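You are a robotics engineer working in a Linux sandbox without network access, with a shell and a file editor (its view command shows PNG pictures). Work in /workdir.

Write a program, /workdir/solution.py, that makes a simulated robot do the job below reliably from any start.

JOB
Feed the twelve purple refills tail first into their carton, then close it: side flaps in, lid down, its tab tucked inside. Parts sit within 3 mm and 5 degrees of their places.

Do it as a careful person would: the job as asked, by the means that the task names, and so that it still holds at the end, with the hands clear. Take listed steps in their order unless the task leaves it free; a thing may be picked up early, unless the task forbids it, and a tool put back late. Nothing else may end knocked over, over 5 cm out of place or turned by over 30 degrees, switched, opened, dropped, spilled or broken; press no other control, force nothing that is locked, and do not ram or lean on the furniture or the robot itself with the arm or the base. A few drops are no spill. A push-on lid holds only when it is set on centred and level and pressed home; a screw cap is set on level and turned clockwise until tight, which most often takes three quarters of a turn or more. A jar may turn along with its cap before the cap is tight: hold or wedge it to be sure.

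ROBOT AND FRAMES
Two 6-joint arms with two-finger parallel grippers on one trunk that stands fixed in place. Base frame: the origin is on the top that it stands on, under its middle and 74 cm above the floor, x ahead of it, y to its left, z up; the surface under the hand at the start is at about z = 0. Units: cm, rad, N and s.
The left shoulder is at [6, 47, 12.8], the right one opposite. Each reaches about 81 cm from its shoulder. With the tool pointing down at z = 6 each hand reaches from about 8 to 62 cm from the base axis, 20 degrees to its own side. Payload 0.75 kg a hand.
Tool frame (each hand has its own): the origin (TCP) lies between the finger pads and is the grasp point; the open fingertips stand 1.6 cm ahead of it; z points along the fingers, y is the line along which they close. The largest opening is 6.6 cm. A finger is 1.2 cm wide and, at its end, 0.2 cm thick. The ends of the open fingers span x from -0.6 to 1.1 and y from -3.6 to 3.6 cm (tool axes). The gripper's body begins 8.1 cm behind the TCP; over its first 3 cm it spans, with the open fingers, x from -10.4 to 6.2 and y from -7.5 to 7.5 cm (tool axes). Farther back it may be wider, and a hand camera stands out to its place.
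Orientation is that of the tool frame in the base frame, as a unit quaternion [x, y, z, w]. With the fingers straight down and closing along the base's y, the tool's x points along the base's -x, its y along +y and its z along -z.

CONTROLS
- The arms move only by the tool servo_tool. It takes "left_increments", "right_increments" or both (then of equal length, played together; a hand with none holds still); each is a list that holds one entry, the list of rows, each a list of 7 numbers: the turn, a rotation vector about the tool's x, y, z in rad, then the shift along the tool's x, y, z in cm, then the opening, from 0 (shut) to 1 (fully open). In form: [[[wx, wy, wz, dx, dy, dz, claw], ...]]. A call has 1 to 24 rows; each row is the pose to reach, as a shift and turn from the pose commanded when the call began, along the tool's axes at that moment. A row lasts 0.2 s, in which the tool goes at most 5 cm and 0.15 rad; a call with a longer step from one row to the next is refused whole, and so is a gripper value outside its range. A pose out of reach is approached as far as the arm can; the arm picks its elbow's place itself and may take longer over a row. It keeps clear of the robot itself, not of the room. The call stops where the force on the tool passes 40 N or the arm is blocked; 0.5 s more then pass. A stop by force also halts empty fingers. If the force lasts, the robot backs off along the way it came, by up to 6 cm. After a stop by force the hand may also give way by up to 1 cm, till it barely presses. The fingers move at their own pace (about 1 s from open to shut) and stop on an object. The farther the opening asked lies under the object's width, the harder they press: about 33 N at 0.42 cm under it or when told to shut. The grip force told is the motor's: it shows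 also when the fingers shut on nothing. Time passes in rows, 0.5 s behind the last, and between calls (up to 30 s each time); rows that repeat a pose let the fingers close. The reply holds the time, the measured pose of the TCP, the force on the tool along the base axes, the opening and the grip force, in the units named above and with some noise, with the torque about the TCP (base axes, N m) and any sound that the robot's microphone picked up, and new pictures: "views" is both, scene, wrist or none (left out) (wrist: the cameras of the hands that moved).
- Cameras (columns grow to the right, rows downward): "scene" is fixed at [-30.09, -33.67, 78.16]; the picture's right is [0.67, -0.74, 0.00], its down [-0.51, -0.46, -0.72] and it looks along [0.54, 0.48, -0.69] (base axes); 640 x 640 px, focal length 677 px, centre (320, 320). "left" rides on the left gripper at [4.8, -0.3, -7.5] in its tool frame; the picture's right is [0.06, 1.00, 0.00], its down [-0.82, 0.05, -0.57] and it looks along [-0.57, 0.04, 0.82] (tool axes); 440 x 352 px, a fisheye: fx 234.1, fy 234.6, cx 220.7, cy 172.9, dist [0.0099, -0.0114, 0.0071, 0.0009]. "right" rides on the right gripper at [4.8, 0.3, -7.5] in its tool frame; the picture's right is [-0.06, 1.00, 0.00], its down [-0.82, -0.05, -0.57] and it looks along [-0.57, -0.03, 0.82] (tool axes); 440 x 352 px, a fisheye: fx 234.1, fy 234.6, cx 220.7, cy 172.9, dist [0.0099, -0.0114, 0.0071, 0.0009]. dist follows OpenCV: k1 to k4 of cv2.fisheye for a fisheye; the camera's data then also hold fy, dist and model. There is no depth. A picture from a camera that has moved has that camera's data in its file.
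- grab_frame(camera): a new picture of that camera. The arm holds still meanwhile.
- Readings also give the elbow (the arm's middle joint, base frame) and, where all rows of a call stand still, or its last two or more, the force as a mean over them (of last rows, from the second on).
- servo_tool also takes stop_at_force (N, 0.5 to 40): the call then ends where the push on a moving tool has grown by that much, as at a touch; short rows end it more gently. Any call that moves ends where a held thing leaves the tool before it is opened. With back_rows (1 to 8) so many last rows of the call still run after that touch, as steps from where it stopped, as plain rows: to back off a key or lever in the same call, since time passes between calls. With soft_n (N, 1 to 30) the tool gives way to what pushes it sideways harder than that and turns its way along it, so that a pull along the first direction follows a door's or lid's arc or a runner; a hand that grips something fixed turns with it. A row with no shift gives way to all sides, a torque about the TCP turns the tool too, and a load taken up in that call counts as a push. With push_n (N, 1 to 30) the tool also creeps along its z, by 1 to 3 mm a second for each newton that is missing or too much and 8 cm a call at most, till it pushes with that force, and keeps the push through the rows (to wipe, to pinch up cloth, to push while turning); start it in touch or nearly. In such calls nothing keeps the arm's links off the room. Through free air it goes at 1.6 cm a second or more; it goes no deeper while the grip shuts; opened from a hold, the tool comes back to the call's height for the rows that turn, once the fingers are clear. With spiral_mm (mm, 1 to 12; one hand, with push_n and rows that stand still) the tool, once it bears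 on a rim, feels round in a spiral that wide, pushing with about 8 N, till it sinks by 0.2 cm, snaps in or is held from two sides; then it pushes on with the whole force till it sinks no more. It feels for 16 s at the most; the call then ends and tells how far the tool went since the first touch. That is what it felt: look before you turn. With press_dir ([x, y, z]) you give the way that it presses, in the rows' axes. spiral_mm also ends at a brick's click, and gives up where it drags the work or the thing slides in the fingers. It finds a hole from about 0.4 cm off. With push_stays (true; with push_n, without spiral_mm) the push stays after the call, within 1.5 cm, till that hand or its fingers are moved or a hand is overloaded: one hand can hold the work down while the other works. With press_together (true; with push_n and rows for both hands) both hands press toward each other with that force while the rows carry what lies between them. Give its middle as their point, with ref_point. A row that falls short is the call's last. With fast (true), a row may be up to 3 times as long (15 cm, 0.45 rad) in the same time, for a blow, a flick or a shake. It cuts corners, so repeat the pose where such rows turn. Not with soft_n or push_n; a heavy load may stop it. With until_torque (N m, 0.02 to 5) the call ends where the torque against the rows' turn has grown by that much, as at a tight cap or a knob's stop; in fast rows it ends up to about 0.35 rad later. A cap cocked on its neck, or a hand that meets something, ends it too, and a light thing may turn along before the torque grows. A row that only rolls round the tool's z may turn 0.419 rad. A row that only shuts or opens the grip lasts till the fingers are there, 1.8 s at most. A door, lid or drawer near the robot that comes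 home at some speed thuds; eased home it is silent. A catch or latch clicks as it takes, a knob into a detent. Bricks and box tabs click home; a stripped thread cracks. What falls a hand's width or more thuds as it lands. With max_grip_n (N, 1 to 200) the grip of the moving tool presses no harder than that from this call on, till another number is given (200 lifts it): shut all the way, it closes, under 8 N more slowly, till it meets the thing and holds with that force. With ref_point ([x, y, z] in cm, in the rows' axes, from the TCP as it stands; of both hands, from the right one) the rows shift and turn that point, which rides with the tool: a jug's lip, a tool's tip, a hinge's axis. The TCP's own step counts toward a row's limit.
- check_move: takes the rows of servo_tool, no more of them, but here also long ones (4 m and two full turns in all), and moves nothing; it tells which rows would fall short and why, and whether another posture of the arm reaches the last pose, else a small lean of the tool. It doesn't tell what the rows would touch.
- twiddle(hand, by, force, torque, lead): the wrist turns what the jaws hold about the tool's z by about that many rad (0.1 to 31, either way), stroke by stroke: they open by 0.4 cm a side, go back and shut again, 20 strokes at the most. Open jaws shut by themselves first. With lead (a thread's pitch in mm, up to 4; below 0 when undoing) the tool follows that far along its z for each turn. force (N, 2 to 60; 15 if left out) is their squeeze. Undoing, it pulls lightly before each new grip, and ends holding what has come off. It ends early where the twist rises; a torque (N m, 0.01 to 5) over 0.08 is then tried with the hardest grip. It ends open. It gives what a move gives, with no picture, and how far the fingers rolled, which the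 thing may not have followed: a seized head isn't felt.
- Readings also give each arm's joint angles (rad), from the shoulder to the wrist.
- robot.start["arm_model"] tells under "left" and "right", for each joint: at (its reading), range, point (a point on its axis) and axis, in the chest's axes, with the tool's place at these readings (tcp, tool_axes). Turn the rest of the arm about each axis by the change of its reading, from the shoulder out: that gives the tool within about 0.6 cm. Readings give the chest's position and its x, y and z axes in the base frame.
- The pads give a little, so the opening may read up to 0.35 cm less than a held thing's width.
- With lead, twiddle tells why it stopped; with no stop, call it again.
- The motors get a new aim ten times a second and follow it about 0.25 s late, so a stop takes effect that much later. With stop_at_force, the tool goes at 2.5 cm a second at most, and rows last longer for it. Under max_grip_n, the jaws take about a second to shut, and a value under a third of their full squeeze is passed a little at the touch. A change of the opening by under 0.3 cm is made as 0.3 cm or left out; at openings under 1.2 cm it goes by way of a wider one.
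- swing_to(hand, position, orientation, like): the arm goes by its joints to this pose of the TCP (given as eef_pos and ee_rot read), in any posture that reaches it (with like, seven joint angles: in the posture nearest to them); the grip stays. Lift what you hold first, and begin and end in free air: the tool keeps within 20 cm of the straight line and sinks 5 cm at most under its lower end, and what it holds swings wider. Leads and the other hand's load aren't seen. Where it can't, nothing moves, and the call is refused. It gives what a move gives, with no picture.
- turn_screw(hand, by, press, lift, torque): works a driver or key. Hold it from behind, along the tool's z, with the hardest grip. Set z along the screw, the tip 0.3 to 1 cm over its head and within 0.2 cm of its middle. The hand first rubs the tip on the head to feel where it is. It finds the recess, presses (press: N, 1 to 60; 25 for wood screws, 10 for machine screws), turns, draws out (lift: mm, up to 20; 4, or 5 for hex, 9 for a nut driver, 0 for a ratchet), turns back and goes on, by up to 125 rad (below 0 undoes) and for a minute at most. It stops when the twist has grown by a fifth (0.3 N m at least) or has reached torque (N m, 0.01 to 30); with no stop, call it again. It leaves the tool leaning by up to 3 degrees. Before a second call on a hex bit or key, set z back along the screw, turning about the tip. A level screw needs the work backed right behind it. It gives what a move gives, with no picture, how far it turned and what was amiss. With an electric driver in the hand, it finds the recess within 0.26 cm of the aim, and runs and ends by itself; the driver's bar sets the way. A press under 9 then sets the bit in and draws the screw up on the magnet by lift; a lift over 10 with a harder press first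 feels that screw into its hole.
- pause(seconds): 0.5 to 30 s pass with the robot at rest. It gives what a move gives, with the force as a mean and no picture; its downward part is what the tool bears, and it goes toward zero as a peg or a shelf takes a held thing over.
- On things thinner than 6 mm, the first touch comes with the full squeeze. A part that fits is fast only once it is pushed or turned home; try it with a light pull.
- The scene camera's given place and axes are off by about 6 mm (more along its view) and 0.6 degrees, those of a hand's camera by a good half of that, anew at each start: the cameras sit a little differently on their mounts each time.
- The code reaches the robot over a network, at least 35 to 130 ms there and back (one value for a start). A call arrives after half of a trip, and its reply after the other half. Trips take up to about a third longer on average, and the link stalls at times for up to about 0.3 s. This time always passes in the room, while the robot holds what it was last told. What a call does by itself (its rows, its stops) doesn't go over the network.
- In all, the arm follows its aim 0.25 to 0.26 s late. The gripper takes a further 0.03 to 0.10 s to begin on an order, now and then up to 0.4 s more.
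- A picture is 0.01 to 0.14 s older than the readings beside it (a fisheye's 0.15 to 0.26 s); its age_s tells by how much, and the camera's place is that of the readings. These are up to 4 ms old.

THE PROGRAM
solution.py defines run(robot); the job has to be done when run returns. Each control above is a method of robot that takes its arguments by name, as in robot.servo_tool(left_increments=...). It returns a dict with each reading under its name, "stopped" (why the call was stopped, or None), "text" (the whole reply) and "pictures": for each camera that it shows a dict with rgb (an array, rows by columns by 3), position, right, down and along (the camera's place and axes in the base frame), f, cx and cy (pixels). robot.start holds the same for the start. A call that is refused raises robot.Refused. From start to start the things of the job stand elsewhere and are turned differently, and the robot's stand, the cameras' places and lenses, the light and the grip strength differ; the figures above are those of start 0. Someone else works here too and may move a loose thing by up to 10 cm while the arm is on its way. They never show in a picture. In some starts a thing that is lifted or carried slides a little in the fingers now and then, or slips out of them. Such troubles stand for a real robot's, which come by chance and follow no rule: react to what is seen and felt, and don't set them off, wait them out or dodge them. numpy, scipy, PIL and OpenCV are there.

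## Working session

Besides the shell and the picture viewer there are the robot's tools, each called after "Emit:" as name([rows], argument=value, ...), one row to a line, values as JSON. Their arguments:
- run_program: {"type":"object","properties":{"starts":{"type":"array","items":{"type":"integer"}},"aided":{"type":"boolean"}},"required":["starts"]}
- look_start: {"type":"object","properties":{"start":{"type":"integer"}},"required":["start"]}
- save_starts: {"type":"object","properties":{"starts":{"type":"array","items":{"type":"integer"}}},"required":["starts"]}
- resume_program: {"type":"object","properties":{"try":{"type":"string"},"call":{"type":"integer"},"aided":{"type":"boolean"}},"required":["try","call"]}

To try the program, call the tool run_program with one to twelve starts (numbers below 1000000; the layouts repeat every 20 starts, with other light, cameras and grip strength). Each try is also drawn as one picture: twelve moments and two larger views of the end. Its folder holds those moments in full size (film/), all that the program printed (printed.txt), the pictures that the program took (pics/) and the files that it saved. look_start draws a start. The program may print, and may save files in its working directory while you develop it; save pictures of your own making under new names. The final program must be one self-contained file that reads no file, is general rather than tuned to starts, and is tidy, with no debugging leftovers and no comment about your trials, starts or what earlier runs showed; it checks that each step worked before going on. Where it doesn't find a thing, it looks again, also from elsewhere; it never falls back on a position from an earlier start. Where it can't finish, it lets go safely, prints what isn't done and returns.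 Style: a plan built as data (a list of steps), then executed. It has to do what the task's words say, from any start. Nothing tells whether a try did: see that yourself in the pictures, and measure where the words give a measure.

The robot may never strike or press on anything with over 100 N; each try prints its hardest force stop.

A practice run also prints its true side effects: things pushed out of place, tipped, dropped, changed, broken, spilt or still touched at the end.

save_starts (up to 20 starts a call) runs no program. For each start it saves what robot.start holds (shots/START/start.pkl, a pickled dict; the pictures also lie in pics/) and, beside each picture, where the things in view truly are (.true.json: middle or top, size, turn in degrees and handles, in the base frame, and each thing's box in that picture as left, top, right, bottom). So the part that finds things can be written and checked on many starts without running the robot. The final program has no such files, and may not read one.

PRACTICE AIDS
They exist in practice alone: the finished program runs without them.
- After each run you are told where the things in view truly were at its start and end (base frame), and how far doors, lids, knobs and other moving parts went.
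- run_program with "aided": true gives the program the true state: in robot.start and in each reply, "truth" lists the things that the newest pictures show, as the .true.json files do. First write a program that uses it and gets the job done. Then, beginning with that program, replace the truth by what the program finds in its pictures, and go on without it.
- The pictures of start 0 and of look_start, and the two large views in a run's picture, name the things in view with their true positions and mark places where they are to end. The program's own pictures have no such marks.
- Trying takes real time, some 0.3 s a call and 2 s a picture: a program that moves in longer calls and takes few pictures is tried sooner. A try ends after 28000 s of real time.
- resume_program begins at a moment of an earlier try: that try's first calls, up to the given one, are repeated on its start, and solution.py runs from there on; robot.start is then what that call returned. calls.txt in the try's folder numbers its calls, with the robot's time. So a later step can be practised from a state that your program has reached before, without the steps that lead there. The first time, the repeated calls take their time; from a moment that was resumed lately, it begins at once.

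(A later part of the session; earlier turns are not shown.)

```bash
cd /workdir; ls; ls runs | tail -20; wc -l src/*.py; cat mk.sh st.sh cl.sh
```

```text
__pycache__
ba.pkl
ba.py
cl.sh
dev
dump.py
ik.py
lib.py
mk.sh
mont.py
ob2.py
obs.py
ov.py
pics
runs
shots
show.py
solution.py
src
src_old1
src_old2
st.sh
start0
t1.py
t10.py
t11.py
t12.py
t13.py
t14.py
t15.py
t16.py
t17.py
t18.py
t19.py
t2.py
t20.py
t21.py
t22.py
t23.py
t24.py
t25.py
t26.py
t27.py
t28.py
t29.py
t3.py
t30.py
t31.py
t32.py
t33.py
t34.py
t4.py
t5.py
t6.py
t7.py
t8.py
t9.py
v
039_start6
039_start9
040_start12
040_start4
040_start9
041_start100
041_start123
041_start245
041_start367
041_start510
041_start633
041_start757
041_start896
042_start633
043_start100
043_start123
043_start367
043_start510
043_start633
043_start896
   125 src/a_geo.py
   193 src/b_board.py
   296 src/c_arm.py
   389 src/d_job.py
    54 src/e10.py
    17 src/e11.py
    42 src/e12.py
    19 src/e13.py
    58 src/e14.py
    59 src/e15.py
     9 src/e16.py
    17 src/e17.py
    18 src/e18.py
    12 src/e19.py
    16 src/e20.py
    15 src/e21.py
    19 src/e22.py
    58 src/e23.py
    85 src/e24.py
    23 src/e25.py
    22 src/e26.py
    13 src/e27.py
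    79 src/e28.py
    10 src/e29.py
    45 src/e5.py
    29 src/e7.py
    34 src/e8.py
    19 src/e9.py
     1 src/s_state.py
    34 src/y_close.py
    84 src/z_dbg.py
  1894 total
#!/bin/sh
cd /workdir/src; cat "$@" > ../solution.py
#!/bin/sh
# st.sh run stepnumber -> src/s_state.py ; prints the call number
f=$(ls /workdir/runs/$1/state_$2_*.txt); echo $f
sed 's/^STATE [0-9]* /D.S=/' $f > /workdir/src/s_state.py
#!/bin/sh
for d in "$@"; do echo == $d; sed -n '9,$p' $d/close.txt | sed 's/ lef [-0-9.]*//; s/ rig [-0-9.]*//; s/False False//; s/  */ /g; s/_tab//; s/^[0-9]* //' | grep -v 'meet_lid\|press_lid\|hold_lid'; done
```

```bash
cd /workdir; cat src/a_geo.py src/b_board.py
```

```text
"""Feeds twelve refills into their carton and closes it.

All poses are given in the frame of the work board: its origin is on the table under the carton,
x points to the lid's hinge, y along the racks, z up. Lengths are in cm.
"""
import copy
from collections import namedtuple

import cv2
import numpy as np
from scipy.linalg import block_diag
from scipy.ndimage import map_coordinates
from scipy.spatial.distance import cdist
from scipy.spatial.transform import Rotation

# ---------------------------------------------------------------- geometry


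def unit(v):
    return np.asarray(v, float) / np.linalg.norm(v)


def turn(rotvec):
    return cv2.Rodrigues(np.asarray(rotvec, float))[0]


def turn_of(R):
    return Rotation.from_matrix(R).as_rotvec()


def axes(z, x):
    z = unit(z)
    x = unit(np.asarray(x, float) - z * np.dot(x, z))
    return np.stack([x, np.cross(z, x), z], 1)


class Camera:
    """A pinhole or fisheye camera at position p with axes R (right, down, along)."""

    def __init__(self, picture):
        self.rgb = picture["rgb"]
        self.p = np.array(picture["position"], float)
        self.R = axes(picture["along"], picture["right"])
        self.f = np.array([picture["f"], picture.get("fy", picture["f"])], float)
        self.c = np.array([picture["cx"], picture["cy"]], float)
        self.k = np.array(picture["dist"], float) if picture.get("model") == "fisheye" else None

    def at(self, p, R):
        other = copy.copy(self)
        other.p, other.R = p, R
        return other

    def nudged(self, step):
        return self.at(self.p + step[:3], turn(step[3:]) @ self.R)

    def _bulge(self, angle):
        return np.polyval([*self.k[::-1], 1], angle * angle)

    def project(self, points):
        q = (np.asarray(points, float) - self.p) @ self.R
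        if self.k is None:
            return q[..., :2] / q[..., 2:] * self.f + self.c
        r = np.linalg.norm(q[..., :2], axis=-1, keepdims=True) + 1e-12
        angle = np.arctan2(r, q[..., 2:])
        return q[..., :2] / r * angle * self._bulge(angle) * self.f + self.c

    def rays(self, pixels):
        m = (np.asarray(pixels, float) - self.c) / self.f
        if self.k is None:
            d = np.concatenate([m, np.ones_like(m[..., :1])], -1)
        else:
            r = np.linalg.norm(m, axis=-1, keepdims=True) + 1e-12
            angle = r
            for _ in range(5):
                angle = r / self._bulge(angle)
            d = np.concatenate([m / r * np.sin(angle), np.cos(angle)], -1)
        return d @ self.R.T / np.linalg.norm(d, axis=-1, keepdims=True)

    def normals(self, points, tangents):
        """Pixels of points on edges, the edges' normals there, and their pixels per cm."""
        uv = self.project(points)
        t = (self.project(points + 0.02 * tangents) - uv) / 0.02
        scale = np.linalg.norm(t, axis=1) + 1e-9
        return uv, np.stack([-t[:, 1], t[:, 0]], 1) / scale[:, None], scale

    def slopes(self, points, normals):
        """How far points move along their normals in the picture as the camera is nudged."""
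        uv = self.project(points)
        return np.stack([((self.nudged(e * 1e-4).project(points) - uv) * normals).sum(1) / 1e-4
                         for e in np.eye(6)], 1)


def sample(image, uv):
    return map_coordinates(image, [uv[..., 1], uv[..., 0]], order=1, mode="nearest")


def blurred(image, sigma=0.7):
    return cv2.GaussianBlur(image.astype(np.float32), (0, 0), sigma)


def warmth(rgb):
    """Red less blue: high on wood, low on the mat."""
    image = blurred(rgb)
    return image[..., 0] - image[..., 2]


def steepest_rise(image, uv, normals, reach):
    """Offset along each normal of the steepest rise of the image, and its height."""
    s = np.arange(-reach - 1, reach + 1.01, 0.5)
    profile = sample(image, uv[:, None] + s[None, :, None] * normals[:, None])
    rise, s = profile[:, 4:] - profile[:, :-4], s[2:-2]
    j = np.clip((rise * (1 - 0.3 * (s / reach) ** 2)).argmax(1), 1, len(s) - 2)
    a, b, c = (rise[np.arange(len(j)), j + i] for i in (-1, 0, 1))
    return s[j] + 0.5 * np.clip(0.5 * (a - c) / np.minimum(a - 2 * b + c, -1e-6), -1, 1), b


def robust_step(slopes, offsets, scale, stiffness, strain):
    """The step that explains the offsets, outliers aside, against a prior already off by strain."""
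    step = np.zeros(slopes.shape[1])
    for _ in range(8):
        w = 1 / (1 + ((offsets - slopes @ step) / scale) ** 2)
        step = np.linalg.solve(slopes.T @ (slopes * w[:, None]) + stiffness,
                               slopes.T @ (w * offsets) - stiffness @ strain)
    return step, offsets - slopes @ step


# ---------------------------------------------------------------- the work board

RIM, HALF_X, HALF_Y = 20.1, 2.27, 2.63     # the carton's mouth
FLOOR = 1.5                                # the carton's floor
FLAP, LID, TAB = 1.85, 4.1, 1.3            # lengths from the creases
LENGTH, WIDTH, SLOT_FOOT = 18.0, 2.7, 1.3  # a refill, and where its tail stands in a rack
SLOTS = [(x, side * y) for y in (22.5, 18.0, 13.5) for x in (-4.0, 4.0) for side in (1, -1)]

# The mat, the carton's holder and the four racks, as pairs of opposite corners.
BLOCKS = np.array([((-8.37, -26.86, 0.829), (8.37, 26.86, 0.83)),
                   ((-3.83, -4.22, 0.83), (3.83, 4.22, 6.97))]
                  + [((x - 1.62, y - 7.21, 0.83), (x + 1.62, y + 7.21, 6.02))
                     for x in (-4, 4) for y in (-18, 18)])
CARTON = [((-2.5, -2.85, 6), (2.5, 2.85, 20.2)), ((-2.1, -3.7, 20), (2.3, 3.7, 22)),
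          ((2, -2.8, 20), (3.4, 2.8, 22.5)), ((3, -2.8, 21.5), (5.3, 2.8, 25))]
EDGE_NOISE = 1.5                           # px, allowing for errors that neighbours share
EDGE_BIAS = 0.48                           # px by which wood bleeds into the mat


def block_edges(step):
    """Points along all edges of the blocks, their directions and their blocks' numbers."""
    rows = []
    for i, (low, high) in enumerate(BLOCKS):
        for a in range(3):
            u, v = (a + 1) % 3, (a + 2) % 3
            n = max(1, int((high[a] - low[a]) / step))
            for pu in (low[u], high[u]):
                for pv in (low[v], high[v]):
                    part = np.zeros((n, 7))
                    part[:, a] = low[a] + (high[a] - low[a]) * (np.arange(n) + 0.5) / n
                    part[:, u], part[:, v], part[:, 3 + a], part[:, 6] = pu, pv, 1, i
                    rows.append(part)
    rows = np.concatenate(rows)
    return rows[:, :3], rows[:, 3:6], rows[:, 6].astype(int)


EDGES = block_edges(0.6)


def first_hit(origin, rays, boxes):
    """The number of the box that each ray meets first (-1: none), and the distance."""
    d = np.where(abs(rays) < 1e-9, 1e-9, rays)[:, None, :]
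    a, b = (boxes[None, :, 0] - origin) / d, (boxes[None, :, 1] - origin) / d
    near, far = np.minimum(a, b).max(-1), np.maximum(a, b).min(-1)
    t = np.where((near < far) & (near > 0), near, 1e3)
    return np.where(t.min(1) < 1e3, t.argmin(1), -1), t.min(1)


def solids(slots):
    """The blocks and all that stands on them and may hide them."""
    refills = [((x - 0.3, y - 1.45, 6), (x + 0.3, y + 1.45, 19.4)) for x, y in slots]
    return np.concatenate([BLOCKS, np.array(CARTON + refills, float)])


def outline(camera, slots, free):
    """Edge points at which wood borders on the mat in this view, with normals toward the wood."""
    points, tangents, block = EDGES
    low, high = BLOCKS[block, 0], BLOCKS[block, 1]
    facing = ((points <= low + 1e-6) & (camera.p < low)) | ((points >= high - 1e-6) & (camera.p > high))
    uv, n, scale = camera.normals(points, tangents)
    keep = np.where(block == 0, points[:, 2] >= high[:, 2] - 1e-6, facing.sum(1) == 1)
    keep &= ((points - camera.p) @ camera.R[:, 2] > 1) & (scale > 0.6)
    keep &= ((uv > 4) & (uv < np.array(free.shape[::-1]) - 5)).all(1) & (sample(free, uv) > 0.5)
    points, uv, n, block, facing = points[keep], uv[keep], n[keep], block[keep], facing[keep]
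    ahead, behind = (first_hit(camera.p, camera.rays(uv + s * n), solids(slots))[0] for s in (2.5, -2.5))
    keep = (ahead == 0) != (behind == 0)
    keep &= np.where(ahead == 0, behind, ahead) == np.where(block == 0, -1, block)
    n = n * np.where(ahead == 0, -1, 1)[:, None]
    inward = camera.rays(uv + 2 * n)
    beside = camera.p + inward * first_hit(camera.p, inward, BLOCKS)[1][:, None]
    keep &= (block == 0) | ((abs(beside - points) * facing).sum(1) < 0.01)
    return points[keep], uv[keep], n[keep]


def contrast(image, free, uv, normals, gap):
    """Mean rise of the image across many candidate outlines at once."""
    def pick(source, q):
        return source[np.clip(q[..., 1] + 0.5, 0, source.shape[0] - 1).astype(int),
                      np.clip(q[..., 0] + 0.5, 0, source.shape[1] - 1).astype(int)]
    rise = pick(image, uv + gap * normals) - pick(image, uv - gap * normals)
    limit = 0.5 * np.ptp(np.percentile(image, [10, 90]))
    return (np.clip(rise, -limit, limit) * pick(free, uv)).mean(-1)


def aim(camera, slots, free, span):
    """Turns the camera, by up to span degrees about each axis, onto the board's outline."""
    points, uv, n = (a[::2] for a in outline(camera, slots, np.ones_like(free)))
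    if len(points) < 20:
        return camera
    steps = np.radians(np.arange(-span, span + 0.01, 1.0))
    grid = np.array([(a, b, c) for a in steps for b in steps for c in steps[::2]])
    flow = np.stack([(camera.nudged(np.r_[0, 0, 0, camera.R @ e * 0.02]).project(points) - uv) / 0.02
                     for e in np.eye(3)], -1)
    score = contrast(blurred(warmth(camera.rgb), 1.5), free, uv + np.einsum("nij,gj->gni", flow, grid), n, 3)
    return camera.nudged(np.r_[0, 0, 0, camera.R @ grid[score.argmax()]])


def fit_board(camera, slots, free, prior, stiffness):
    """The camera laid onto the outline, the share of it that matches, and how firmly it holds."""
    image = warmth(camera.rgb)
    for reach in (8, 5, 3, 2, 2, 2):
        points, uv, n = outline(camera, slots, free)
        if len(points) < 40:
            return camera, 0.0, None
        offset, rise = steepest_rise(image, uv, n, reach)
        good = rise > max(2.0, 0.25 * np.percentile(rise, 75))
        strain = np.r_[camera.p - prior.p, turn_of(camera.R @ prior.R.T)]
        slopes = camera.slopes(points[good], n[good])
        step, rest = robust_step(slopes, offset[good] - EDGE_BIAS, max(0.5, reach / 4), stiffness, strain)
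        camera = camera.nudged(step)
    slopes = slopes[abs(rest) < 0.7]
    return camera, len(slopes) / len(points), slopes.T @ slopes


def find_board(camera, slots, known=None):
    """The scene camera placed in the board's frame, or None. Known is where it was placed last."""
    free = np.ones(camera.rgb.shape[:2], np.float32)
    image = blurred(warmth(camera.rgb), 2.5)
    middle = np.array([24.0, 0, 0])
    shifts = np.array([(x, y, 0) for x in np.arange(-16, 16.1) for y in np.arange(-20, 20.1)])
    guesses = []
    for yaw in np.radians(np.arange(-30, 31, 3)):
        R = turn([0, 0, yaw])
        view = camera.at(R.T @ (camera.p - middle), R.T @ camera.R)
        points, _, n = (a[::2] for a in outline(view, slots, free))
        if len(points) > 20:
            score = contrast(image, free, view.project(points + (shifts @ R)[:, None]), n, 4)
            guesses.append((score.max(), view.at(view.p - shifts[score.argmax()] @ R, view.R)))
    views = [view for _, view in sorted(guesses, key=lambda guess: -guess[0])[:3]]
    if known is not None:
        views.append(camera.at(known.p, known.R))
    fits = [fit_board(view, slots, free, view, np.diag([0.1] * 3 + [30.0] * 3)) for view in views]
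    view, match, _ = max(fits, key=lambda fit: fit[1], default=(None, 0, None))
    return view if match > 0.45 else None


def board_frame(camera, view):
    """The board's origin and axes in the base frame, from one camera placed in both frames."""
    R = camera.R @ view.R.T
    origin = camera.p - R @ view.p
    ray = unit(origin - camera.p)
    return origin - ray * origin[2] / ray[2], turn([0, 0, turn_of(R)[2]])


def colours(camera, points):
    """The picture's colours at a grid of points."""
    uv = camera.project(points).astype(np.float32)
    return cv2.remap(blurred(camera.rgb, 0.6), uv[..., 0], uv[..., 1], cv2.INTER_LINEAR)


def swing_of(view, head, up):
    """The turn about x by which a refill hangs out of line, from its stripes; None where none shows."""
    angles = np.radians(np.arange(-15, 15.01, 0.25))
    down, across = np.meshgrid(np.arange(5, 17, 0.15), np.arange(-2.2, 2.21, 0.1), indexing="ij")
    stripes = []
    for angle in angles:
        u = turn([angle, 0, 0]) @ up
        face = np.log(colours(view, head - down[..., None] * u + across[..., None] * np.cross(u, [1, 0, 0])) + 8)
        stripes.append(abs(np.median(np.diff(face, axis=1), axis=0)).sum() / 3)
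    return angles[np.argmax(stripes)] if max(stripes) > 1.4 else None


def at_rim(x, y):
    return np.stack(np.broadcast_arrays(x, y, RIM), -1)


def patch(camera, xs, ys):
    """The colour of a rectangle at the height of the rim, relative to that of the mat."""
    here, mat = (np.median(colours(camera, at_rim(np.linspace(*x, 8)[:, None], np.linspace(*y, 8))), axis=(0, 1))
                 for x, y in ((xs, ys), ((-0.5, 0.5), (4.8, 5.5))))
    return (here + 1) / (mat + 1)


def lid_angle(camera):
    """How far the lid stands open, in degrees. Seen from above, a raised lid widens from its hinge."""
    if patch(camera, (-1, 1.5), (-2, 1)).mean() < 1.7:
        return 90.0
    x = np.arange(-1.5, 2.1, 0.06)
    start, slope = (a.reshape(-1, 1) for a in np.meshgrid(np.arange(1.3, 3.2, 0.02), np.arange(-0.1, 0.6, 0.005)))
    y = start + slope * (HALF_X - x)
    width = widening = 0
    for side in (1, -1):
        inner, outer = (np.sqrt(colours(camera, at_rim(x, side * (y + gap)))) for gap in (-0.06, 0.06))
        best = np.linalg.norm((outer - inner).mean(1), axis=-1).argmax()
        width, widening = width + start[best, 0], widening + slope[best, 0]
    return np.degrees(np.arctan2(widening * (camera.p[2] - RIM), width + widening * (HALF_X - camera.p[0])))


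def flap_shows(camera, side):
    """Whether, seen from above, plain card lies beside the mouth where the bluish mat should show."""
    red, _, blue = patch(camera, (0.6, 1.4), (3.25 * side, 3.5 * side))
    return red > 1.14 * blue
```

```bash
cd /workdir; cat src/c_arm.py
```

```text
# ---------------------------------------------------------------- the arms

OPENING = 6.6
# A finger's outline as its hand's camera sees it, wide open, in the tool frame.
FINGER = np.array([[1.852, 5.299, -3.171], [0.858, 3.332, 1.637], [-0.105, 3.286, 1.532], [-2.067, 3.772, -4.5]])
TIP = np.array([-0.1, 0, 1.55])            # the lowest corner of the shut fingers
POSTURE = [0.8, -0.4, 0, 2.0, 0.5, 0.9, 2.3]
DEAD_BAND = np.array([4, 8, 5.5, 3.5, 3.5, 3.5]) * 1e-3   # rad that a joint trails its aim by friction


class Trouble(Exception):
    """A step could not be done."""


def camera_mount(picture, p, R):
    """A hand camera's true pose in its tool frame, from the outline of the open fingers."""
    given = Camera(picture)
    given = given.at(R.T @ (given.p - p), R.T @ given.R)
    image = np.sqrt(blurred(given.rgb).mean(2))
    points, tangents = [], []
    for side in (1, -1):
        corners = FINGER * [1, side, 1]
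        for i, (first, last, count) in enumerate([(0.05, 0.92, 14), (0.25, 0.75, 5), (0.04, 0.95, 24)]):
            edge = corners[i + 1] - corners[i]
            points += [corners[i] + t * edge for t in np.linspace(first, last, count)]
            tangents += [side * unit(edge)] * count
    points, tangents = np.array(points), np.array(tangents)
    stiffness = np.diag(1 / np.array([0.9, 0.9, 1.2, 0.0105, 0.0105, 0.0105]) ** 2)
    strain = np.zeros(6)
    for reach in (20, 12, 6, 3, 2):
        camera = given.nudged(strain)
        uv, n, _ = camera.normals(points, tangents)
        offset, rise = steepest_rise(image, uv, n, reach)
        good = rise > 0.3 * np.median(rise)
        strain = strain + robust_step(camera.slopes(points[good], n[good]), offset[good],
                                      max(0.5, reach / 5), stiffness, strain)[0]
    return given.nudged(strain)


def past_fingers(mount, width):
    """1 where a hand's camera sees past its own fingers, else 0."""
    height, breadth = mount.rgb.shape[:2]
    free = np.ones((height, breadth), np.uint8)
    for side, far in ((1, breadth + 50), (-1, -50)):
        a, b, c, d = (FINGER - [0, (OPENING - width) / 2, 0]) * [1, side, 1]
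        uv = mount.project([a, (a + b) / 2, b, c, d, d + 0.45 * (d - c)])
        corners = np.vstack([[far, uv[0, 1] - 12], uv[0] - [0, 10], uv[1:],
                             [uv[-1, 0], height + 50], [far, height + 50]])
        cv2.fillPoly(free, [np.round(corners).astype(np.int32)], 0)
    return cv2.erode(free, np.ones((9, 9), np.uint8)).astype(np.float32)


class Offsets:
    """How far a hand truly is from its readings (a shift and a turn, base frame).

    This is a smooth function of the hand's pose, learnt from all its pictures as a Gaussian
    process. The board may drift meanwhile; its age counts how far it may have done so.
    """

    SPREAD = np.diag(np.array([1.2, 1.2, 1.2, 0.05, 0.05, 0.05]) ** 2)
    DRIFT = np.diag(np.array([0.01, 0.01, 0, 0, 0, 0.0002]) ** 2)

    def __init__(self):
        self.seen, self.firmness, self.pull = np.zeros((0, 13)), [], []
        self.weights, self.gain = np.zeros(0), np.zeros((0, 0))

    @staticmethod
    def key(p, R, age):
        return np.r_[p / 40, R.ravel() / 1.8, age][None]

    def kernel(self, a, b):
        d = cdist(a[:, :12], b[:, :12])
        smooth = 1 + np.exp(-d * d / 2) + 0.003 * np.exp(-3 * d)
        return np.kron(smooth, self.SPREAD) + np.kron(np.minimum.outer(a[:, 12], b[:, 12]), self.DRIFT)

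    def mean(self, key):
        return self.kernel(key, self.seen) @ self.weights

    def doubt(self, key):
        k = self.kernel(key, self.seen)
        return self.kernel(key, key) - k @ self.gain @ k.T

    def learn(self, key, offset, firmness):
        """Takes in the offset that a picture gave when weighed against what was known."""
        self.pull.append(firmness @ offset + np.linalg.solve(self.doubt(key), offset - self.mean(key)))
        self.firmness.append(firmness)
        self.seen = np.vstack([self.seen, key])
        firm = block_diag(*self.firmness)
        inverse = np.linalg.inv(np.eye(len(firm)) + firm @ self.kernel(self.seen, self.seen))
        self.weights, self.gain = inverse @ np.concatenate(self.pull), inverse @ firm


class Arm:
    """One arm, steered in the board's frame. Its camera tells how far the readings are off."""

    def __init__(self, cell, name):
        self.cell, self.name = cell, name
        self.side = 1 if name == "left" else -1
        start = cell.robot.start
        self.model = {key: np.array(value) for key, value in start["arm_model"][name].items()}
        self.mount = camera_mount(start["pictures"][name], *self.reading())
        self.offsets = Offsets()
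        self.aim, self.slack, self.opening = self.reading(), np.zeros(6), OPENING
        self.meant = None          # where the last move led, had nothing held the tool back
        self.load = None

    def reading(self):
        state = self.cell.state
        return (np.array(state[self.name + "_eef_pos"], float),
                Rotation.from_quat(state[self.name + "_ee_rot"]).as_matrix())

    def width(self):
        return self.cell.state[self.name + "_grip_width"]

    def joints(self):
        return np.array(self.cell.state[self.name + "_joint angles"], float)

    def pose(self):
        """Where the tool truly is on the board."""
        p, R = self.reading()
        offset = self.offsets.mean(Offsets.key(p, R, self.cell.age))
        return self.cell.axes.T @ (p + offset[:3] - self.cell.origin), self.cell.axes.T @ turn(offset[3:]) @ R

    def as_read(self, p, R):
        """What the readings are where the tool truly is at this pose on the board."""
        true = read = self.cell.origin + self.cell.axes @ p, self.cell.axes @ R
        for _ in range(3):
            offset = self.offsets.mean(Offsets.key(*read, self.cell.age))
            read = true[0] - offset[:3], turn(-offset[3:]) @ true[1]
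        return read

    def tilted(self, tilt, roll=0.0):
        """Fingers closing along x, leaning by tilt toward this arm, their ends swung to +x by roll."""
        s, c = np.sin(np.radians(tilt)), np.cos(np.radians(tilt))
        return turn([0, -np.radians(roll), 0]) @ axes([0, -self.side * s, -c], [0, -self.side * c, s])

    def jacobian(self, joints):
        model, R, t, lines = self.model, np.eye(3), np.zeros(3), []
        for axis, point, angle in zip(model["axis"], model["point"], joints - model["at"]):
            lines.append((R @ axis, R @ point + t))
            step = turn(axis * angle)
            t, R = t + R @ (point - step @ point), R @ step
        tcp = R @ model["tcp"] + t
        return np.array([np.r_[np.cross(a, tcp - o), a] for a, o in lines if a.any()]).T

    def aims(self, start, way, speed, least=1):
        """Aims that lead the tool from start (as read) along the way, each joint's friction allowed for."""
        joints = self.joints()
        driven = self.model["axis"].any(1)
        p, R = start
        lead, lead_turn, slack = self.aim[0] - p, self.aim[1] @ R.T, self.slack
        for goal, goal_R in (self.as_read(*pose) for pose in way):
            step = np.r_[goal - p, turn_of(goal_R @ R.T)]
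            count = max(least, int(max(np.linalg.norm(step[:3]) / speed, np.linalg.norm(step[3:]) / 0.1)) + 1)
            for _ in range(count):
                p, R = p + step[:3] / count, turn(step[3:] / count) @ R
                J = self.jacobian(joints)
                change = np.linalg.lstsq(J, step / count, rcond=1e-4)[0]
                joints[driven] += change
                slack = np.where(abs(change) * count > 0.001, DEAD_BAND * np.sign(change), slack)
                extra = J @ (slack - self.slack)
                yield p + lead + extra[:3], turn(extra[3:]) @ lead_turn @ R, slack

    def play(self, aims, openings=None, **options):
        """Sends the aims, with an opening in cm for each; False where the robot stopped short."""
        steps = list(zip(aims, openings or [self.opening] * len(aims)))
        for i in range(0, len(steps), 24):
            p0, R0 = self.aim
            part = steps[i:i + 24]
            rows = [np.r_[turn_of(R0.T @ R), R0.T @ (p - p0), opening / OPENING].tolist() for (p, R, _), opening in part]
            reply = self.cell.call("servo_tool", **{self.name + "_increments": [rows]}, **options)
            (p, R, self.slack), self.opening = part[-1]
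            self.aim = p, R
            if reply["stopped"]:
                self.aim, self.meant = self.reading(), self.pose()
                return False
        return True

    def move(self, *way, speed=2.5, opening=None, **options):
        """Goes through the poses (position, axes) at speed cm a row."""
        if opening is not None:
            self.opening = opening
        aims = list(self.aims(self.reading(), way, speed))
        self.meant = way[-1]
        return self.play(aims + aims[-1:], **options)

    def glide(self, pose, opening=0.0, pressing=False, **options):
        """Goes slowly to the pose, the opening in step. A pressing tool does not make up for its lag."""
        aims = list(self.aims(self.as_read(*self.meant) if pressing else self.reading(), [pose], 1.0, 6))
        openings = np.linspace(self.opening, opening, len(aims) + 1)[1:].tolist()
        self.meant = pose
        return self.play(aims + aims[-1:], openings + [opening], **options)

    def miss(self, pose):
        """How far the tool is from the pose, in cm, a turn counted at 15 cm from it."""
        p, R = self.pose()
        return max(np.linalg.norm(p - pose[0]), 15 * np.linalg.norm(turn_of(pose[1] @ R.T)))

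    def settle(self, pose, within=0.12, tries=3):
        for _ in range(tries):
            if self.miss(pose) < within:
                break
            self.move(pose, speed=1.5)
        self.meant = pose

    def creep(self, point, goal):
        """Edges a point of the tool frame to an x and y by shoulder and elbow, which slip least."""
        for _ in range(16):
            p, R = self.pose()
            gap = goal - (p + R @ point)[:2]
            if abs(gap).max() < 0.07:
                break
            J = self.jacobian(self.joints())[:, [0, 2]]
            motion = self.cell.axes.T @ (J[:3] + np.cross(J[3:].T, self.reading()[1] @ point).T)
            change = np.linalg.solve(motion[:2], gap)
            change = np.where(abs(change) > 0.001, np.clip(change, -0.003, 0.003), 0)
            slack = self.slack.copy()
            slack[[0, 2]] = np.where(change, DEAD_BAND[[0, 2]] * np.sign(change), slack[[0, 2]])
            step = J @ (change + 0.3 * (slack - self.slack)[[0, 2]])
            self.play([(self.aim[0] + step[:3], turn(step[3:]) @ self.aim[1], slack)] * 2)

    def grip(self, opening, rows=4, **options):
        self.opening = opening
        return self.play([(*self.aim, self.slack)] * rows, **options)

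    def swing(self, pose):
        p, R = self.as_read(*pose)
        self.cell.call("swing_to", hand=self.name, position=p.tolist(), like=POSTURE,
                       orientation=Rotation.from_matrix(R).as_quat().tolist())
        self.cell.call("pause", seconds=1)
        self.aim, self.slack = (p, R), np.zeros(6)

    def camera(self):
        """A new picture, placed on the board by the readings."""
        p, R = self.pose()
        return Camera(self.cell.picture(self.name)).at(p + R @ self.mount.p, R @ self.mount.R)

    def locate(self):
        """Corrects the readings by a picture of the board; returns the camera, or None."""
        cell, guess = self.cell, self.camera()
        p, R = self.reading()
        key, free = Offsets.key(p, R, cell.age), past_fingers(self.mount, self.width())
        to_nudge = np.kron(np.eye(2), cell.axes.T)
        to_nudge[:3, 3:] = cell.axes.T @ np.cross(np.eye(3), R @ self.mount.p).T
        doubt = to_nudge @ self.offsets.doubt(key) @ to_nudge.T
        span = min(9, int(np.degrees(3 * np.sqrt(doubt.diagonal()[3:].max()))))
        start = aim(guess, cell.slots, free, span) if span > 1 else guess
        camera, match, firmness = fit_board(start, cell.slots, free, guess, EDGE_NOISE ** 2 * np.linalg.inv(doubt))
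        if match < 0.6:
            return None
        true_R = cell.axes @ camera.R @ self.mount.R.T
        offset = np.r_[cell.origin + cell.axes @ camera.p - true_R @ self.mount.p - p, turn_of(true_R @ R.T)]
        self.offsets.learn(key, offset, to_nudge.T @ firmness @ to_nudge / EDGE_NOISE ** 2)
        cell.age += 1
        return camera

    def look(self):
        """Like locate, for places where the hand must not go on unless it has seen the board."""
        camera = self.locate() or self.locate()
        if camera is None:
            raise Trouble(f"the {self.name} hand's camera does not find the board")
        return camera


class Cell:
    """The robot, its newest readings and what is known of the board."""

    def __init__(self, robot):
        self.robot, self.state = robot, dict(robot.start)
        self.origin, self.axes, self.view = np.zeros(3), np.eye(3), None
        self.slots, self.age = list(SLOTS), 0
        self.arms = {name: Arm(self, name) for name in ("left", "right")}

    def call(self, control, **arguments):
        reply = getattr(self.robot, control)(**arguments)
        self.state.update(reply)
        return reply

    def picture(self, camera):
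        return self.call("grab_frame", camera=camera)["pictures"][camera]

    def survey(self):
        """A new scene picture placed in the board's frame, which follows the board where that has moved."""
        camera, known = Camera(self.picture("scene")), self.view
        view = find_board(camera, self.slots, known)
        if view is None:
            return known and camera.at(known.p, known.R)
        ends = np.array([[0, 22, 6], [0, -22, 6]])
        moved = known is not None and abs(view.project(ends) - known.project(ends)).max() > 2.5
        if known is None or moved:
            self.view, (self.origin, self.axes) = view, board_frame(camera, view)
        if moved:
            self.age += 2500
            raise Trouble("the board has moved")
        return view
```

```bash
cd /workdir; cat src/d_job.py
```

```text
# ---------------------------------------------------------------- getting ready

STEEP, FLAT = 40, 68       # degrees by which the fingers lean from straight down


def steep(arm, x, y, z):
    """A pose with y counted toward the arm's own side."""
    return np.array([x, y * arm.side, z], float), arm.tilted(STEEP)


def park(arm):
    arm.move(steep(arm, 0, 25, 29), opening=OPENING)


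def find_work(cell, attempt):
    if cell.survey() is None:
        for arm in cell.arms.values():
            arm.move((np.array([30 - 6 * attempt, arm.side * (26 + 6 * attempt), 36]), arm.pose()[1]))
        raise Trouble("the board is not in view")


def take_posture(cell, attempt):
    """Brings each hand over its own racks, in the posture in which it works."""
    for arm in cell.arms.values():
        p, R = arm.pose()
        arm.move((np.array([8, arm.side * max(22, abs(p[1])), 33]), R))
    for arm in cell.arms.values():
        view = steep(arm, 0, 20 - 3 * attempt, 30 + attempt)
        arm.swing(view)
        arm.locate()
        arm.settle(view, 0.3)
        arm.look()
    for arm in cell.arms.values():
        park(arm)


def learn_offsets(cell, attempt, hand):
    """Looks at the board from where the hand will let a refill go, and from where it will hold one up."""
    arm = cell.arms[hand]
    arm.move(steep(arm, 0, 10, 29), steep(arm, -1, -1, 27))
    arm.look()
    arm.move(steep(arm, -1, -1, 38.5))
    arm.look()
    park(arm)


# ---------------------------------------------------------------- the refills

CARRY = 21.7               # the height at which a refill's tail travels
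LEAN = 1.8                 # degrees by which a refill is set down leaning toward the hinge


class Load:
    """A refill that hangs by its head in an arm's fingers: its tail and its axis in the tool frame."""

    def __init__(self, arm, slot):
        self.arm, self.slot = arm, slot
        p, R = arm.pose()
        self.tail = R.T @ (np.array([*slot, SLOT_FOOT]) - p) * [1, 0, 1]
        self.up = unit(R[2] * [1, 0, 1])

    def where(self):
        p, R = self.arm.pose()
        return p + R @ self.tail, R @ self.up

    def pose(self, tail, lean=0.0):
        R = turn([0, np.radians(lean), 0]) @ axes([0, 0, 1], [0, 1, 0]) @ axes(self.up, self.arm.tilted(STEEP)[1]).T
        return np.asarray(tail, float) - R @ self.tail, R

    def bring(self, goal, within, tries, speed, lean=0.0):
        for _ in range(tries):
            tail, up = self.where()
            if (abs(tail - goal) < within).all() and abs(up[:2] - [np.radians(lean), 0]).max() < 0.011:
                break
            self.arm.move(self.pose(goal, lean), speed=speed)

    def inspect(self, view):
        """Checks in a scene picture that the refill is there and hangs as it was taken."""
        tail, up = self.where()
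        angle = swing_of(view, tail + LENGTH * up, up)
        if angle is None and self.arm.width() < 0.03:
            self.arm.cell.slots.insert(0, self.slot)
            self.arm.load = None
            raise Trouble("the fingers hold no refill")
        if angle is not None and abs(angle) > np.radians(3.5):
            swung = turn(self.arm.pose()[1][0] * [0, angle, 0])
            self.tail, self.up = swung @ self.tail, swung @ self.up
            raise Trouble("the refill has swung in the fingers")


def pick(arm):
    """Draws the outermost refill on the arm's side out of its rack."""
    slot = next((slot for slot in arm.cell.slots if slot[1] * arm.side > 0), None)
    if slot is None:
        raise Trouble("no refill is left in the racks on this side")
    x, y = slot[0], abs(slot[1])
    over, head = steep(arm, x, y + 0.6, 22.3), steep(arm, x, y + 0.6, 19.0)
    arm.move(steep(arm, x, y, 26), over, opening=2.6)
    arm.cell.survey()
    arm.look()
    arm.settle(over, 0.3, 1)
    arm.move(head, speed=1.2)
    arm.settle(head, 0.15, 2)
    arm.look()
    arm.grip(0, 5)
    arm.load = Load(arm, slot)
    arm.cell.slots.remove(slot)
    p, R = arm.pose()
    arm.move((p + [0, 0, 6], R), speed=1.2)


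def enter(load, x, y):
    """Carries the refill round the flaps, and dips its tail into the mouth at x and y."""
    arm = load.arm
    here = load.where()[0]
    arm.move(load.pose([*here[:2], CARRY + 0.1]))
    arm.move(load.pose([-3.8, np.clip(here[1], -6.5, 6.5), CARRY - 0.1]), load.pose([-3.8, y, CARRY - 0.1]))
    arm.move(load.pose([x, y, RIM + 1.2]), speed=1)
    view = arm.cell.survey()
    arm.look()
    load.inspect(view)
    load.bring([x, y, RIM + 0.8], [0.15, 0.2, 0.6], 6, 1)
    arm.move(load.pose([x, y, RIM - 1.8]), speed=0.5)
    if load.where()[0][2] > RIM - 1.1:
        arm.move(load.pose(load.where()[0] - [0, 0, 0.8]), speed=0.5)
    if load.where()[0][2] > RIM - 1.0:
        raise Trouble("the refill's tail has caught at the mouth")


def lower(load, x, y, height):
    """Slides the refill down in front of the others, and sets its tail over x and y."""
    arm = load.arm
    mouth, low, out = load.where()[0][0], max(x - 0.4, -2.1), np.sign(y)
    middle = mouth + (low - mouth) * (0.5 if low < mouth else 0.3)
    arm.move(load.pose([mouth, 0.9 * out, 17]), load.pose([middle, 1.05 * out, 14], 0.5),
             load.pose([low, 1.1 * out, 8], 1.3), load.pose([low, 1.1 * out, 5.2], LEAN), speed=0.8)
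    arm.locate()
    load.bring([max(x - 0.25, -2.1), 1.1 * out, height], [0.25, 0.2, 0.3], 3, 0.4, LEAN)
    if load.where()[0][2] > height + 1:
        raise Trouble("the refill does not slide down")
    arm.creep(load.tail, [x, y])


def feed(cell, attempt, hand, mouth, place, height):
    """One refill from its rack to its place, which is in the row across from the hand."""
    arm = cell.arms[hand]
    for other in cell.arms.values():
        if other is not arm and abs(other.pose()[0][1]) < 22:
            park(other)
    if arm.load is None:
        pick(arm)
    enter(arm.load, max(mouth - 0.3 * attempt, -1.8), -0.6 * arm.side)
    lower(arm.load, place, -1.22 * arm.side, height)
    arm.grip(0.8)
    arm.load = None
    p, R = arm.pose()
    arm.move((p + [0, 0, 2.5], R), speed=1)
    arm.move(steep(arm, 0.5, 0, 26), opening=5.3)
    arm.locate()
    arm.move(steep(arm, 0, 12, 27))


# ---------------------------------------------------------------- the closure

PINCH = 4.45               # the opening that stands the tab upright under the lid


def fingertip(arm, R, x, y, height, opening):
    """The pose that has the front finger's lowest corner at x and y, and that high over the rim."""
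    across = R[:, 1] * np.sign(R[0, 1])
    return np.array([x, y * arm.side, RIM + height]) + across * opening / 2 - R @ TIP, R


def flat(arm, x, y, height, opening=0.0, twist=10):
    """Fingers that come from the side, twisted so that the back one is the higher."""
    return fingertip(arm, arm.tilted(FLAT) @ turn([0, 0, np.radians(twist) * arm.side]), x, y, height, opening)


def astride(arm, x, height, opening, roll):
    """Fingers astride the lid, rolled so that the back one reaches down to the carton's wall."""
    return fingertip(arm, arm.tilted(STEEP, -roll), x, 0, height, opening)


def stand_by(arm):
    arm.move((np.array([0, 14 * arm.side, 27]), arm.tilted(FLAT)), opening=OPENING)


def view_from_above(arm):
    arm.move(steep(arm, 0, -1, 27), opening=OPENING)
    return arm.look()


def fold_flap(cell, attempt, hand, x, opening, twist):
    """Sweeps the flap on the hand's side inward with the front finger, which stays on it."""
    arm = cell.arms[hand]
    stand_by(arm)
    cell.survey()
    arm.look()
    arm.move(flat(arm, -3, 6, 2, OPENING, twist))
    arm.locate()
    outside, bent, down = (flat(arm, x, y, height, opening, twist) for y, height in ((5, 1.3), (2.3, 1.3), (1.4, 0.55)))
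    arm.move(outside, opening=opening)
    arm.locate()
    arm.settle(outside)
    arm.move(bent, speed=0.5)
    arm.move(down, speed=0.5)
    arm.locate()
    arm.settle(down)
    if np.linalg.norm(arm.pose()[0] - down[0]) > 0.7:
        raise Trouble("the finger has not got onto the flap")


def meet_lid(arm):
    """Comes from behind the half-shut lid and leans on it."""
    arm.move(flat(arm, 1.9, 4, 3.4), opening=0)
    arm.move(flat(arm, 1.7, 1.2, 3.3))
    arm.settle(flat(arm, 1.7, 1.2, 3.3))
    arm.glide(flat(arm, 0.1, 1.2, 2.3), pressing=True)


def press_lid(arm, depth):
    arm.glide(flat(arm, -1.2, 1.2, depth), pressing=True)
    arm.glide(flat(arm, -1.2, 1.2, 3), pressing=True)
    stand_by(arm)


def lower_lid(cell, attempt):
    """The left hand's back finger draws the lid over the flaps; the right hand then presses it flat."""
    left, right = cell.arms.values()
    for x, opening, twist in ((-0.6, 4.0, 20), (-0.7, 3.0, 24), (-0.9, 2.1, 24)):
        left.glide(flat(left, x, 1.4, 0.55, opening, twist), opening)
    right.move(flat(right, -0.9, 2.8, 0.9), speed=0.5)
    right.move(flat(right, -0.9, 5, 1.5), speed=1)
    meet_lid(right)
    left.move(flat(left, -0.9, 3, 0.8, 2.8, 24), opening=2.8, speed=0.5)
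    left.move(flat(left, -1.2, 5.5, 1.2, 2.8, 24), speed=1)
    right.glide(flat(right, -0.7, 1.2, 1.4), pressing=True)
    press_lid(right, 0.1)
    left.move(steep(left, 0, 7, 27))
    camera = view_from_above(left)
    if lid_angle(camera) > 62 or flap_shows(camera, 1) or flap_shows(camera, -1):
        raise Trouble("the lid does not lie over both flaps")


def lid_under(arm):
    """The angle, in rad, of a lid that leans against the arm's fingertips."""
    p, R = arm.pose()
    x, _, z = p + R @ TIP
    return np.arctan2(z - RIM - 0.33, 2.65 - x)


def hold_lid(arm, height):
    """Holds the lid ajar under the fingertips."""
    arm.move(flat(arm, -3, 6, 3.4, OPENING), opening=OPENING)
    arm.locate()
    meet_lid(arm)
    arm.glide(flat(arm, -0.8, 1.2, height), pressing=True)
    arm.locate()
    arm.settle(flat(arm, -0.8, 1.2, height))


def pinch_tab(arm, holder, overlap):
    """Squeezes gently from the tab's edge to the back wall, while the holder lets the crease rise.

    The front finger reaches down past a straight tab's edge by overlap, so that its pad takes it.
    """
    above = astride(arm, -3.65, 3.8, OPENING, 15)
    arm.move((above[0] + [0, 4 * arm.side, 0.6], above[1]))
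    arm.locate()
    arm.move(above)
    arm.locate()
    arm.settle(above)
    lid = lid_under(holder)
    height = np.clip(LID * np.sin(lid) + TAB * np.sin(lid - 0.21) - overlap, 0.5, 1.3)
    beside = astride(arm, -3.55, height, OPENING, 15)
    arm.move(beside, speed=0.8)
    arm.locate()
    arm.settle(beside)
    arm.glide(astride(arm, -2.85, height - 0.15, 5.4, 15), 5.4, pressing=True, max_grip_n=5)
    arm.glide(astride(arm, -2.3, 0.6, PINCH, 13), PINCH, pressing=True)
    for _ in range(3):
        if arm.width() > PINCH + 0.3 and lid_under(holder) < np.radians(25):
            p, R = holder.pose()
            holder.move((p + [0, 0, 0.3], R), speed=0.3)
            arm.grip(PINCH)
    if arm.width() > PINCH + 0.3:
        raise Trouble("the tab does not fold")
    arm.glide(astride(arm, -2.1, 0.6, PINCH, 11), PINCH, pressing=True, max_grip_n=1.5)


def tuck_tab(cell, attempt):
    """The right hand holds the lid ajar, the left pinches the tab under, and the right presses both home."""
    left, right = cell.arms.values()
    height, overlap = (1.4, 0.5) if attempt % 3 == 0 else (1.6, 0.9)     # a tab that was bent before hangs lower
    left.move(steep(left, 0, 12, 28), opening=OPENING)
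    cell.survey()
    hold_lid(right, height)
    pinch_tab(left, right, overlap)
    if lid_under(right) > np.radians(32):
        raise Trouble("the lid stands too high to be pressed")
    right.glide(flat(right, -1.0, 1.2, 0.3), pressing=True)
    if lid_under(right) > np.radians(16):
        raise Trouble("the lid does not go down")
    left.glide(astride(left, -2.5, 1.5, 5.4, 12), 5.4, pressing=True)
    left.move(steep(left, 0, 4, 26), opening=OPENING, max_grip_n=200)
    press_lid(right, -0.3)
    cell.call("pause", seconds=2)
    if lid_angle(view_from_above(left)) > 5:
        raise Trouble("the lid springs open, so its tab is not inside")


def clear_hands(cell, attempt):
    for arm in cell.arms.values():
        park(arm)


# ---------------------------------------------------------------- the plan

Step = namedtuple("Step", "words action arguments tries")

# The carton fills from the hinge forward, the two rows taking turns to go first.
# Each refill: the hand, the x at which it enters, the x of its tail, and the height it is let go at.
REFILLS = [(("left", "right", "right", "left")[n % 4], min(-0.2, 0.22 - 0.17 * n),
            1.35 - 0.64 * (n // 2) - 0.22 * (n % 2), 4.6 if n < 4 else 4.1) for n in range(12)]

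PLAN = [
    Step("find the board", find_work, (), 4),
    Step("bring the hands over the racks", take_posture, (), 3),
    Step("sight the carton with the left hand", learn_offsets, ("left",), 3),
    Step("sight the carton with the right hand", learn_offsets, ("right",), 3),
    *(Step(f"feed refill {n + 1}", feed, refill, 5) for n, refill in enumerate(REFILLS)),
    Step("fold in the right flap", fold_flap, ("right", -0.9, 0.0, 10), 3),
    Step("fold in the left flap", fold_flap, ("left", -0.6, OPENING, 16), 3),
    Step("bring the lid down", lower_lid, (), 1),
    Step("tuck in the tab", tuck_tab, (), 6),
    Step("clear the hands", clear_hands, (), 2),
]


def withdraw(arm):
    """Lifts the hand straight up, clear of the work; an empty hand first loosens its fingers."""
    p, R = arm.pose()
    if arm.load is None:
        arm.grip(min(OPENING, arm.width() + 1), max_grip_n=200)
        lifted = p + [0, 0, max(0.0, 27 - p[2])]
        arm.move((lifted, R), (lifted + [0, 5 * arm.side * (abs(p[1]) < 10), 0], R), speed=1)
    else:
        arm.move((p + [0, 0, max(0.0, CARRY - arm.load.where()[0][2])], R), speed=1)


def put_back(arm):
    """Stands the refill in hand in its rack again."""
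    load = arm.load
    here, (x, y) = load.where()[0], load.slot
    arm.move(*(load.pose([*spot, CARRY]) for spot in ((-3.8, here[1]), (-3.8, 6.5 * arm.side), (x, y))))
    arm.move(load.pose([x, y, 7]), speed=1.2)
    arm.creep(load.tail, [x, y])
    arm.move(load.pose([x, y, SLOT_FOOT + 0.5]), speed=0.5)
    arm.load = None
    withdraw(arm)


def carry_out(cell, step):
    """Tries a step until it has worked; False where it never does."""
    for attempt in range(step.tries):
        try:
            step.action(cell, attempt, *step.arguments)
            return True
        except (Trouble, cell.robot.Refused) as trouble:
            print(f"{step.words}: {trouble}")
        for arm in reversed(cell.arms.values()):
            if arm.name in step.arguments or not step.arguments:
                withdraw(arm)
    return False


def run(robot):
    cell = Cell(robot)
    for number, step in enumerate(PLAN):
        if not carry_out(cell, step):
            for arm in cell.arms.values():
                withdraw(arm)
                if arm.load is not None:
                    put_back(arm)
            print("Not done:", "; ".join(left.words for left in PLAN[number:]))
            return
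    print("Done: twelve refills are in the carton, and it is closed.")
```

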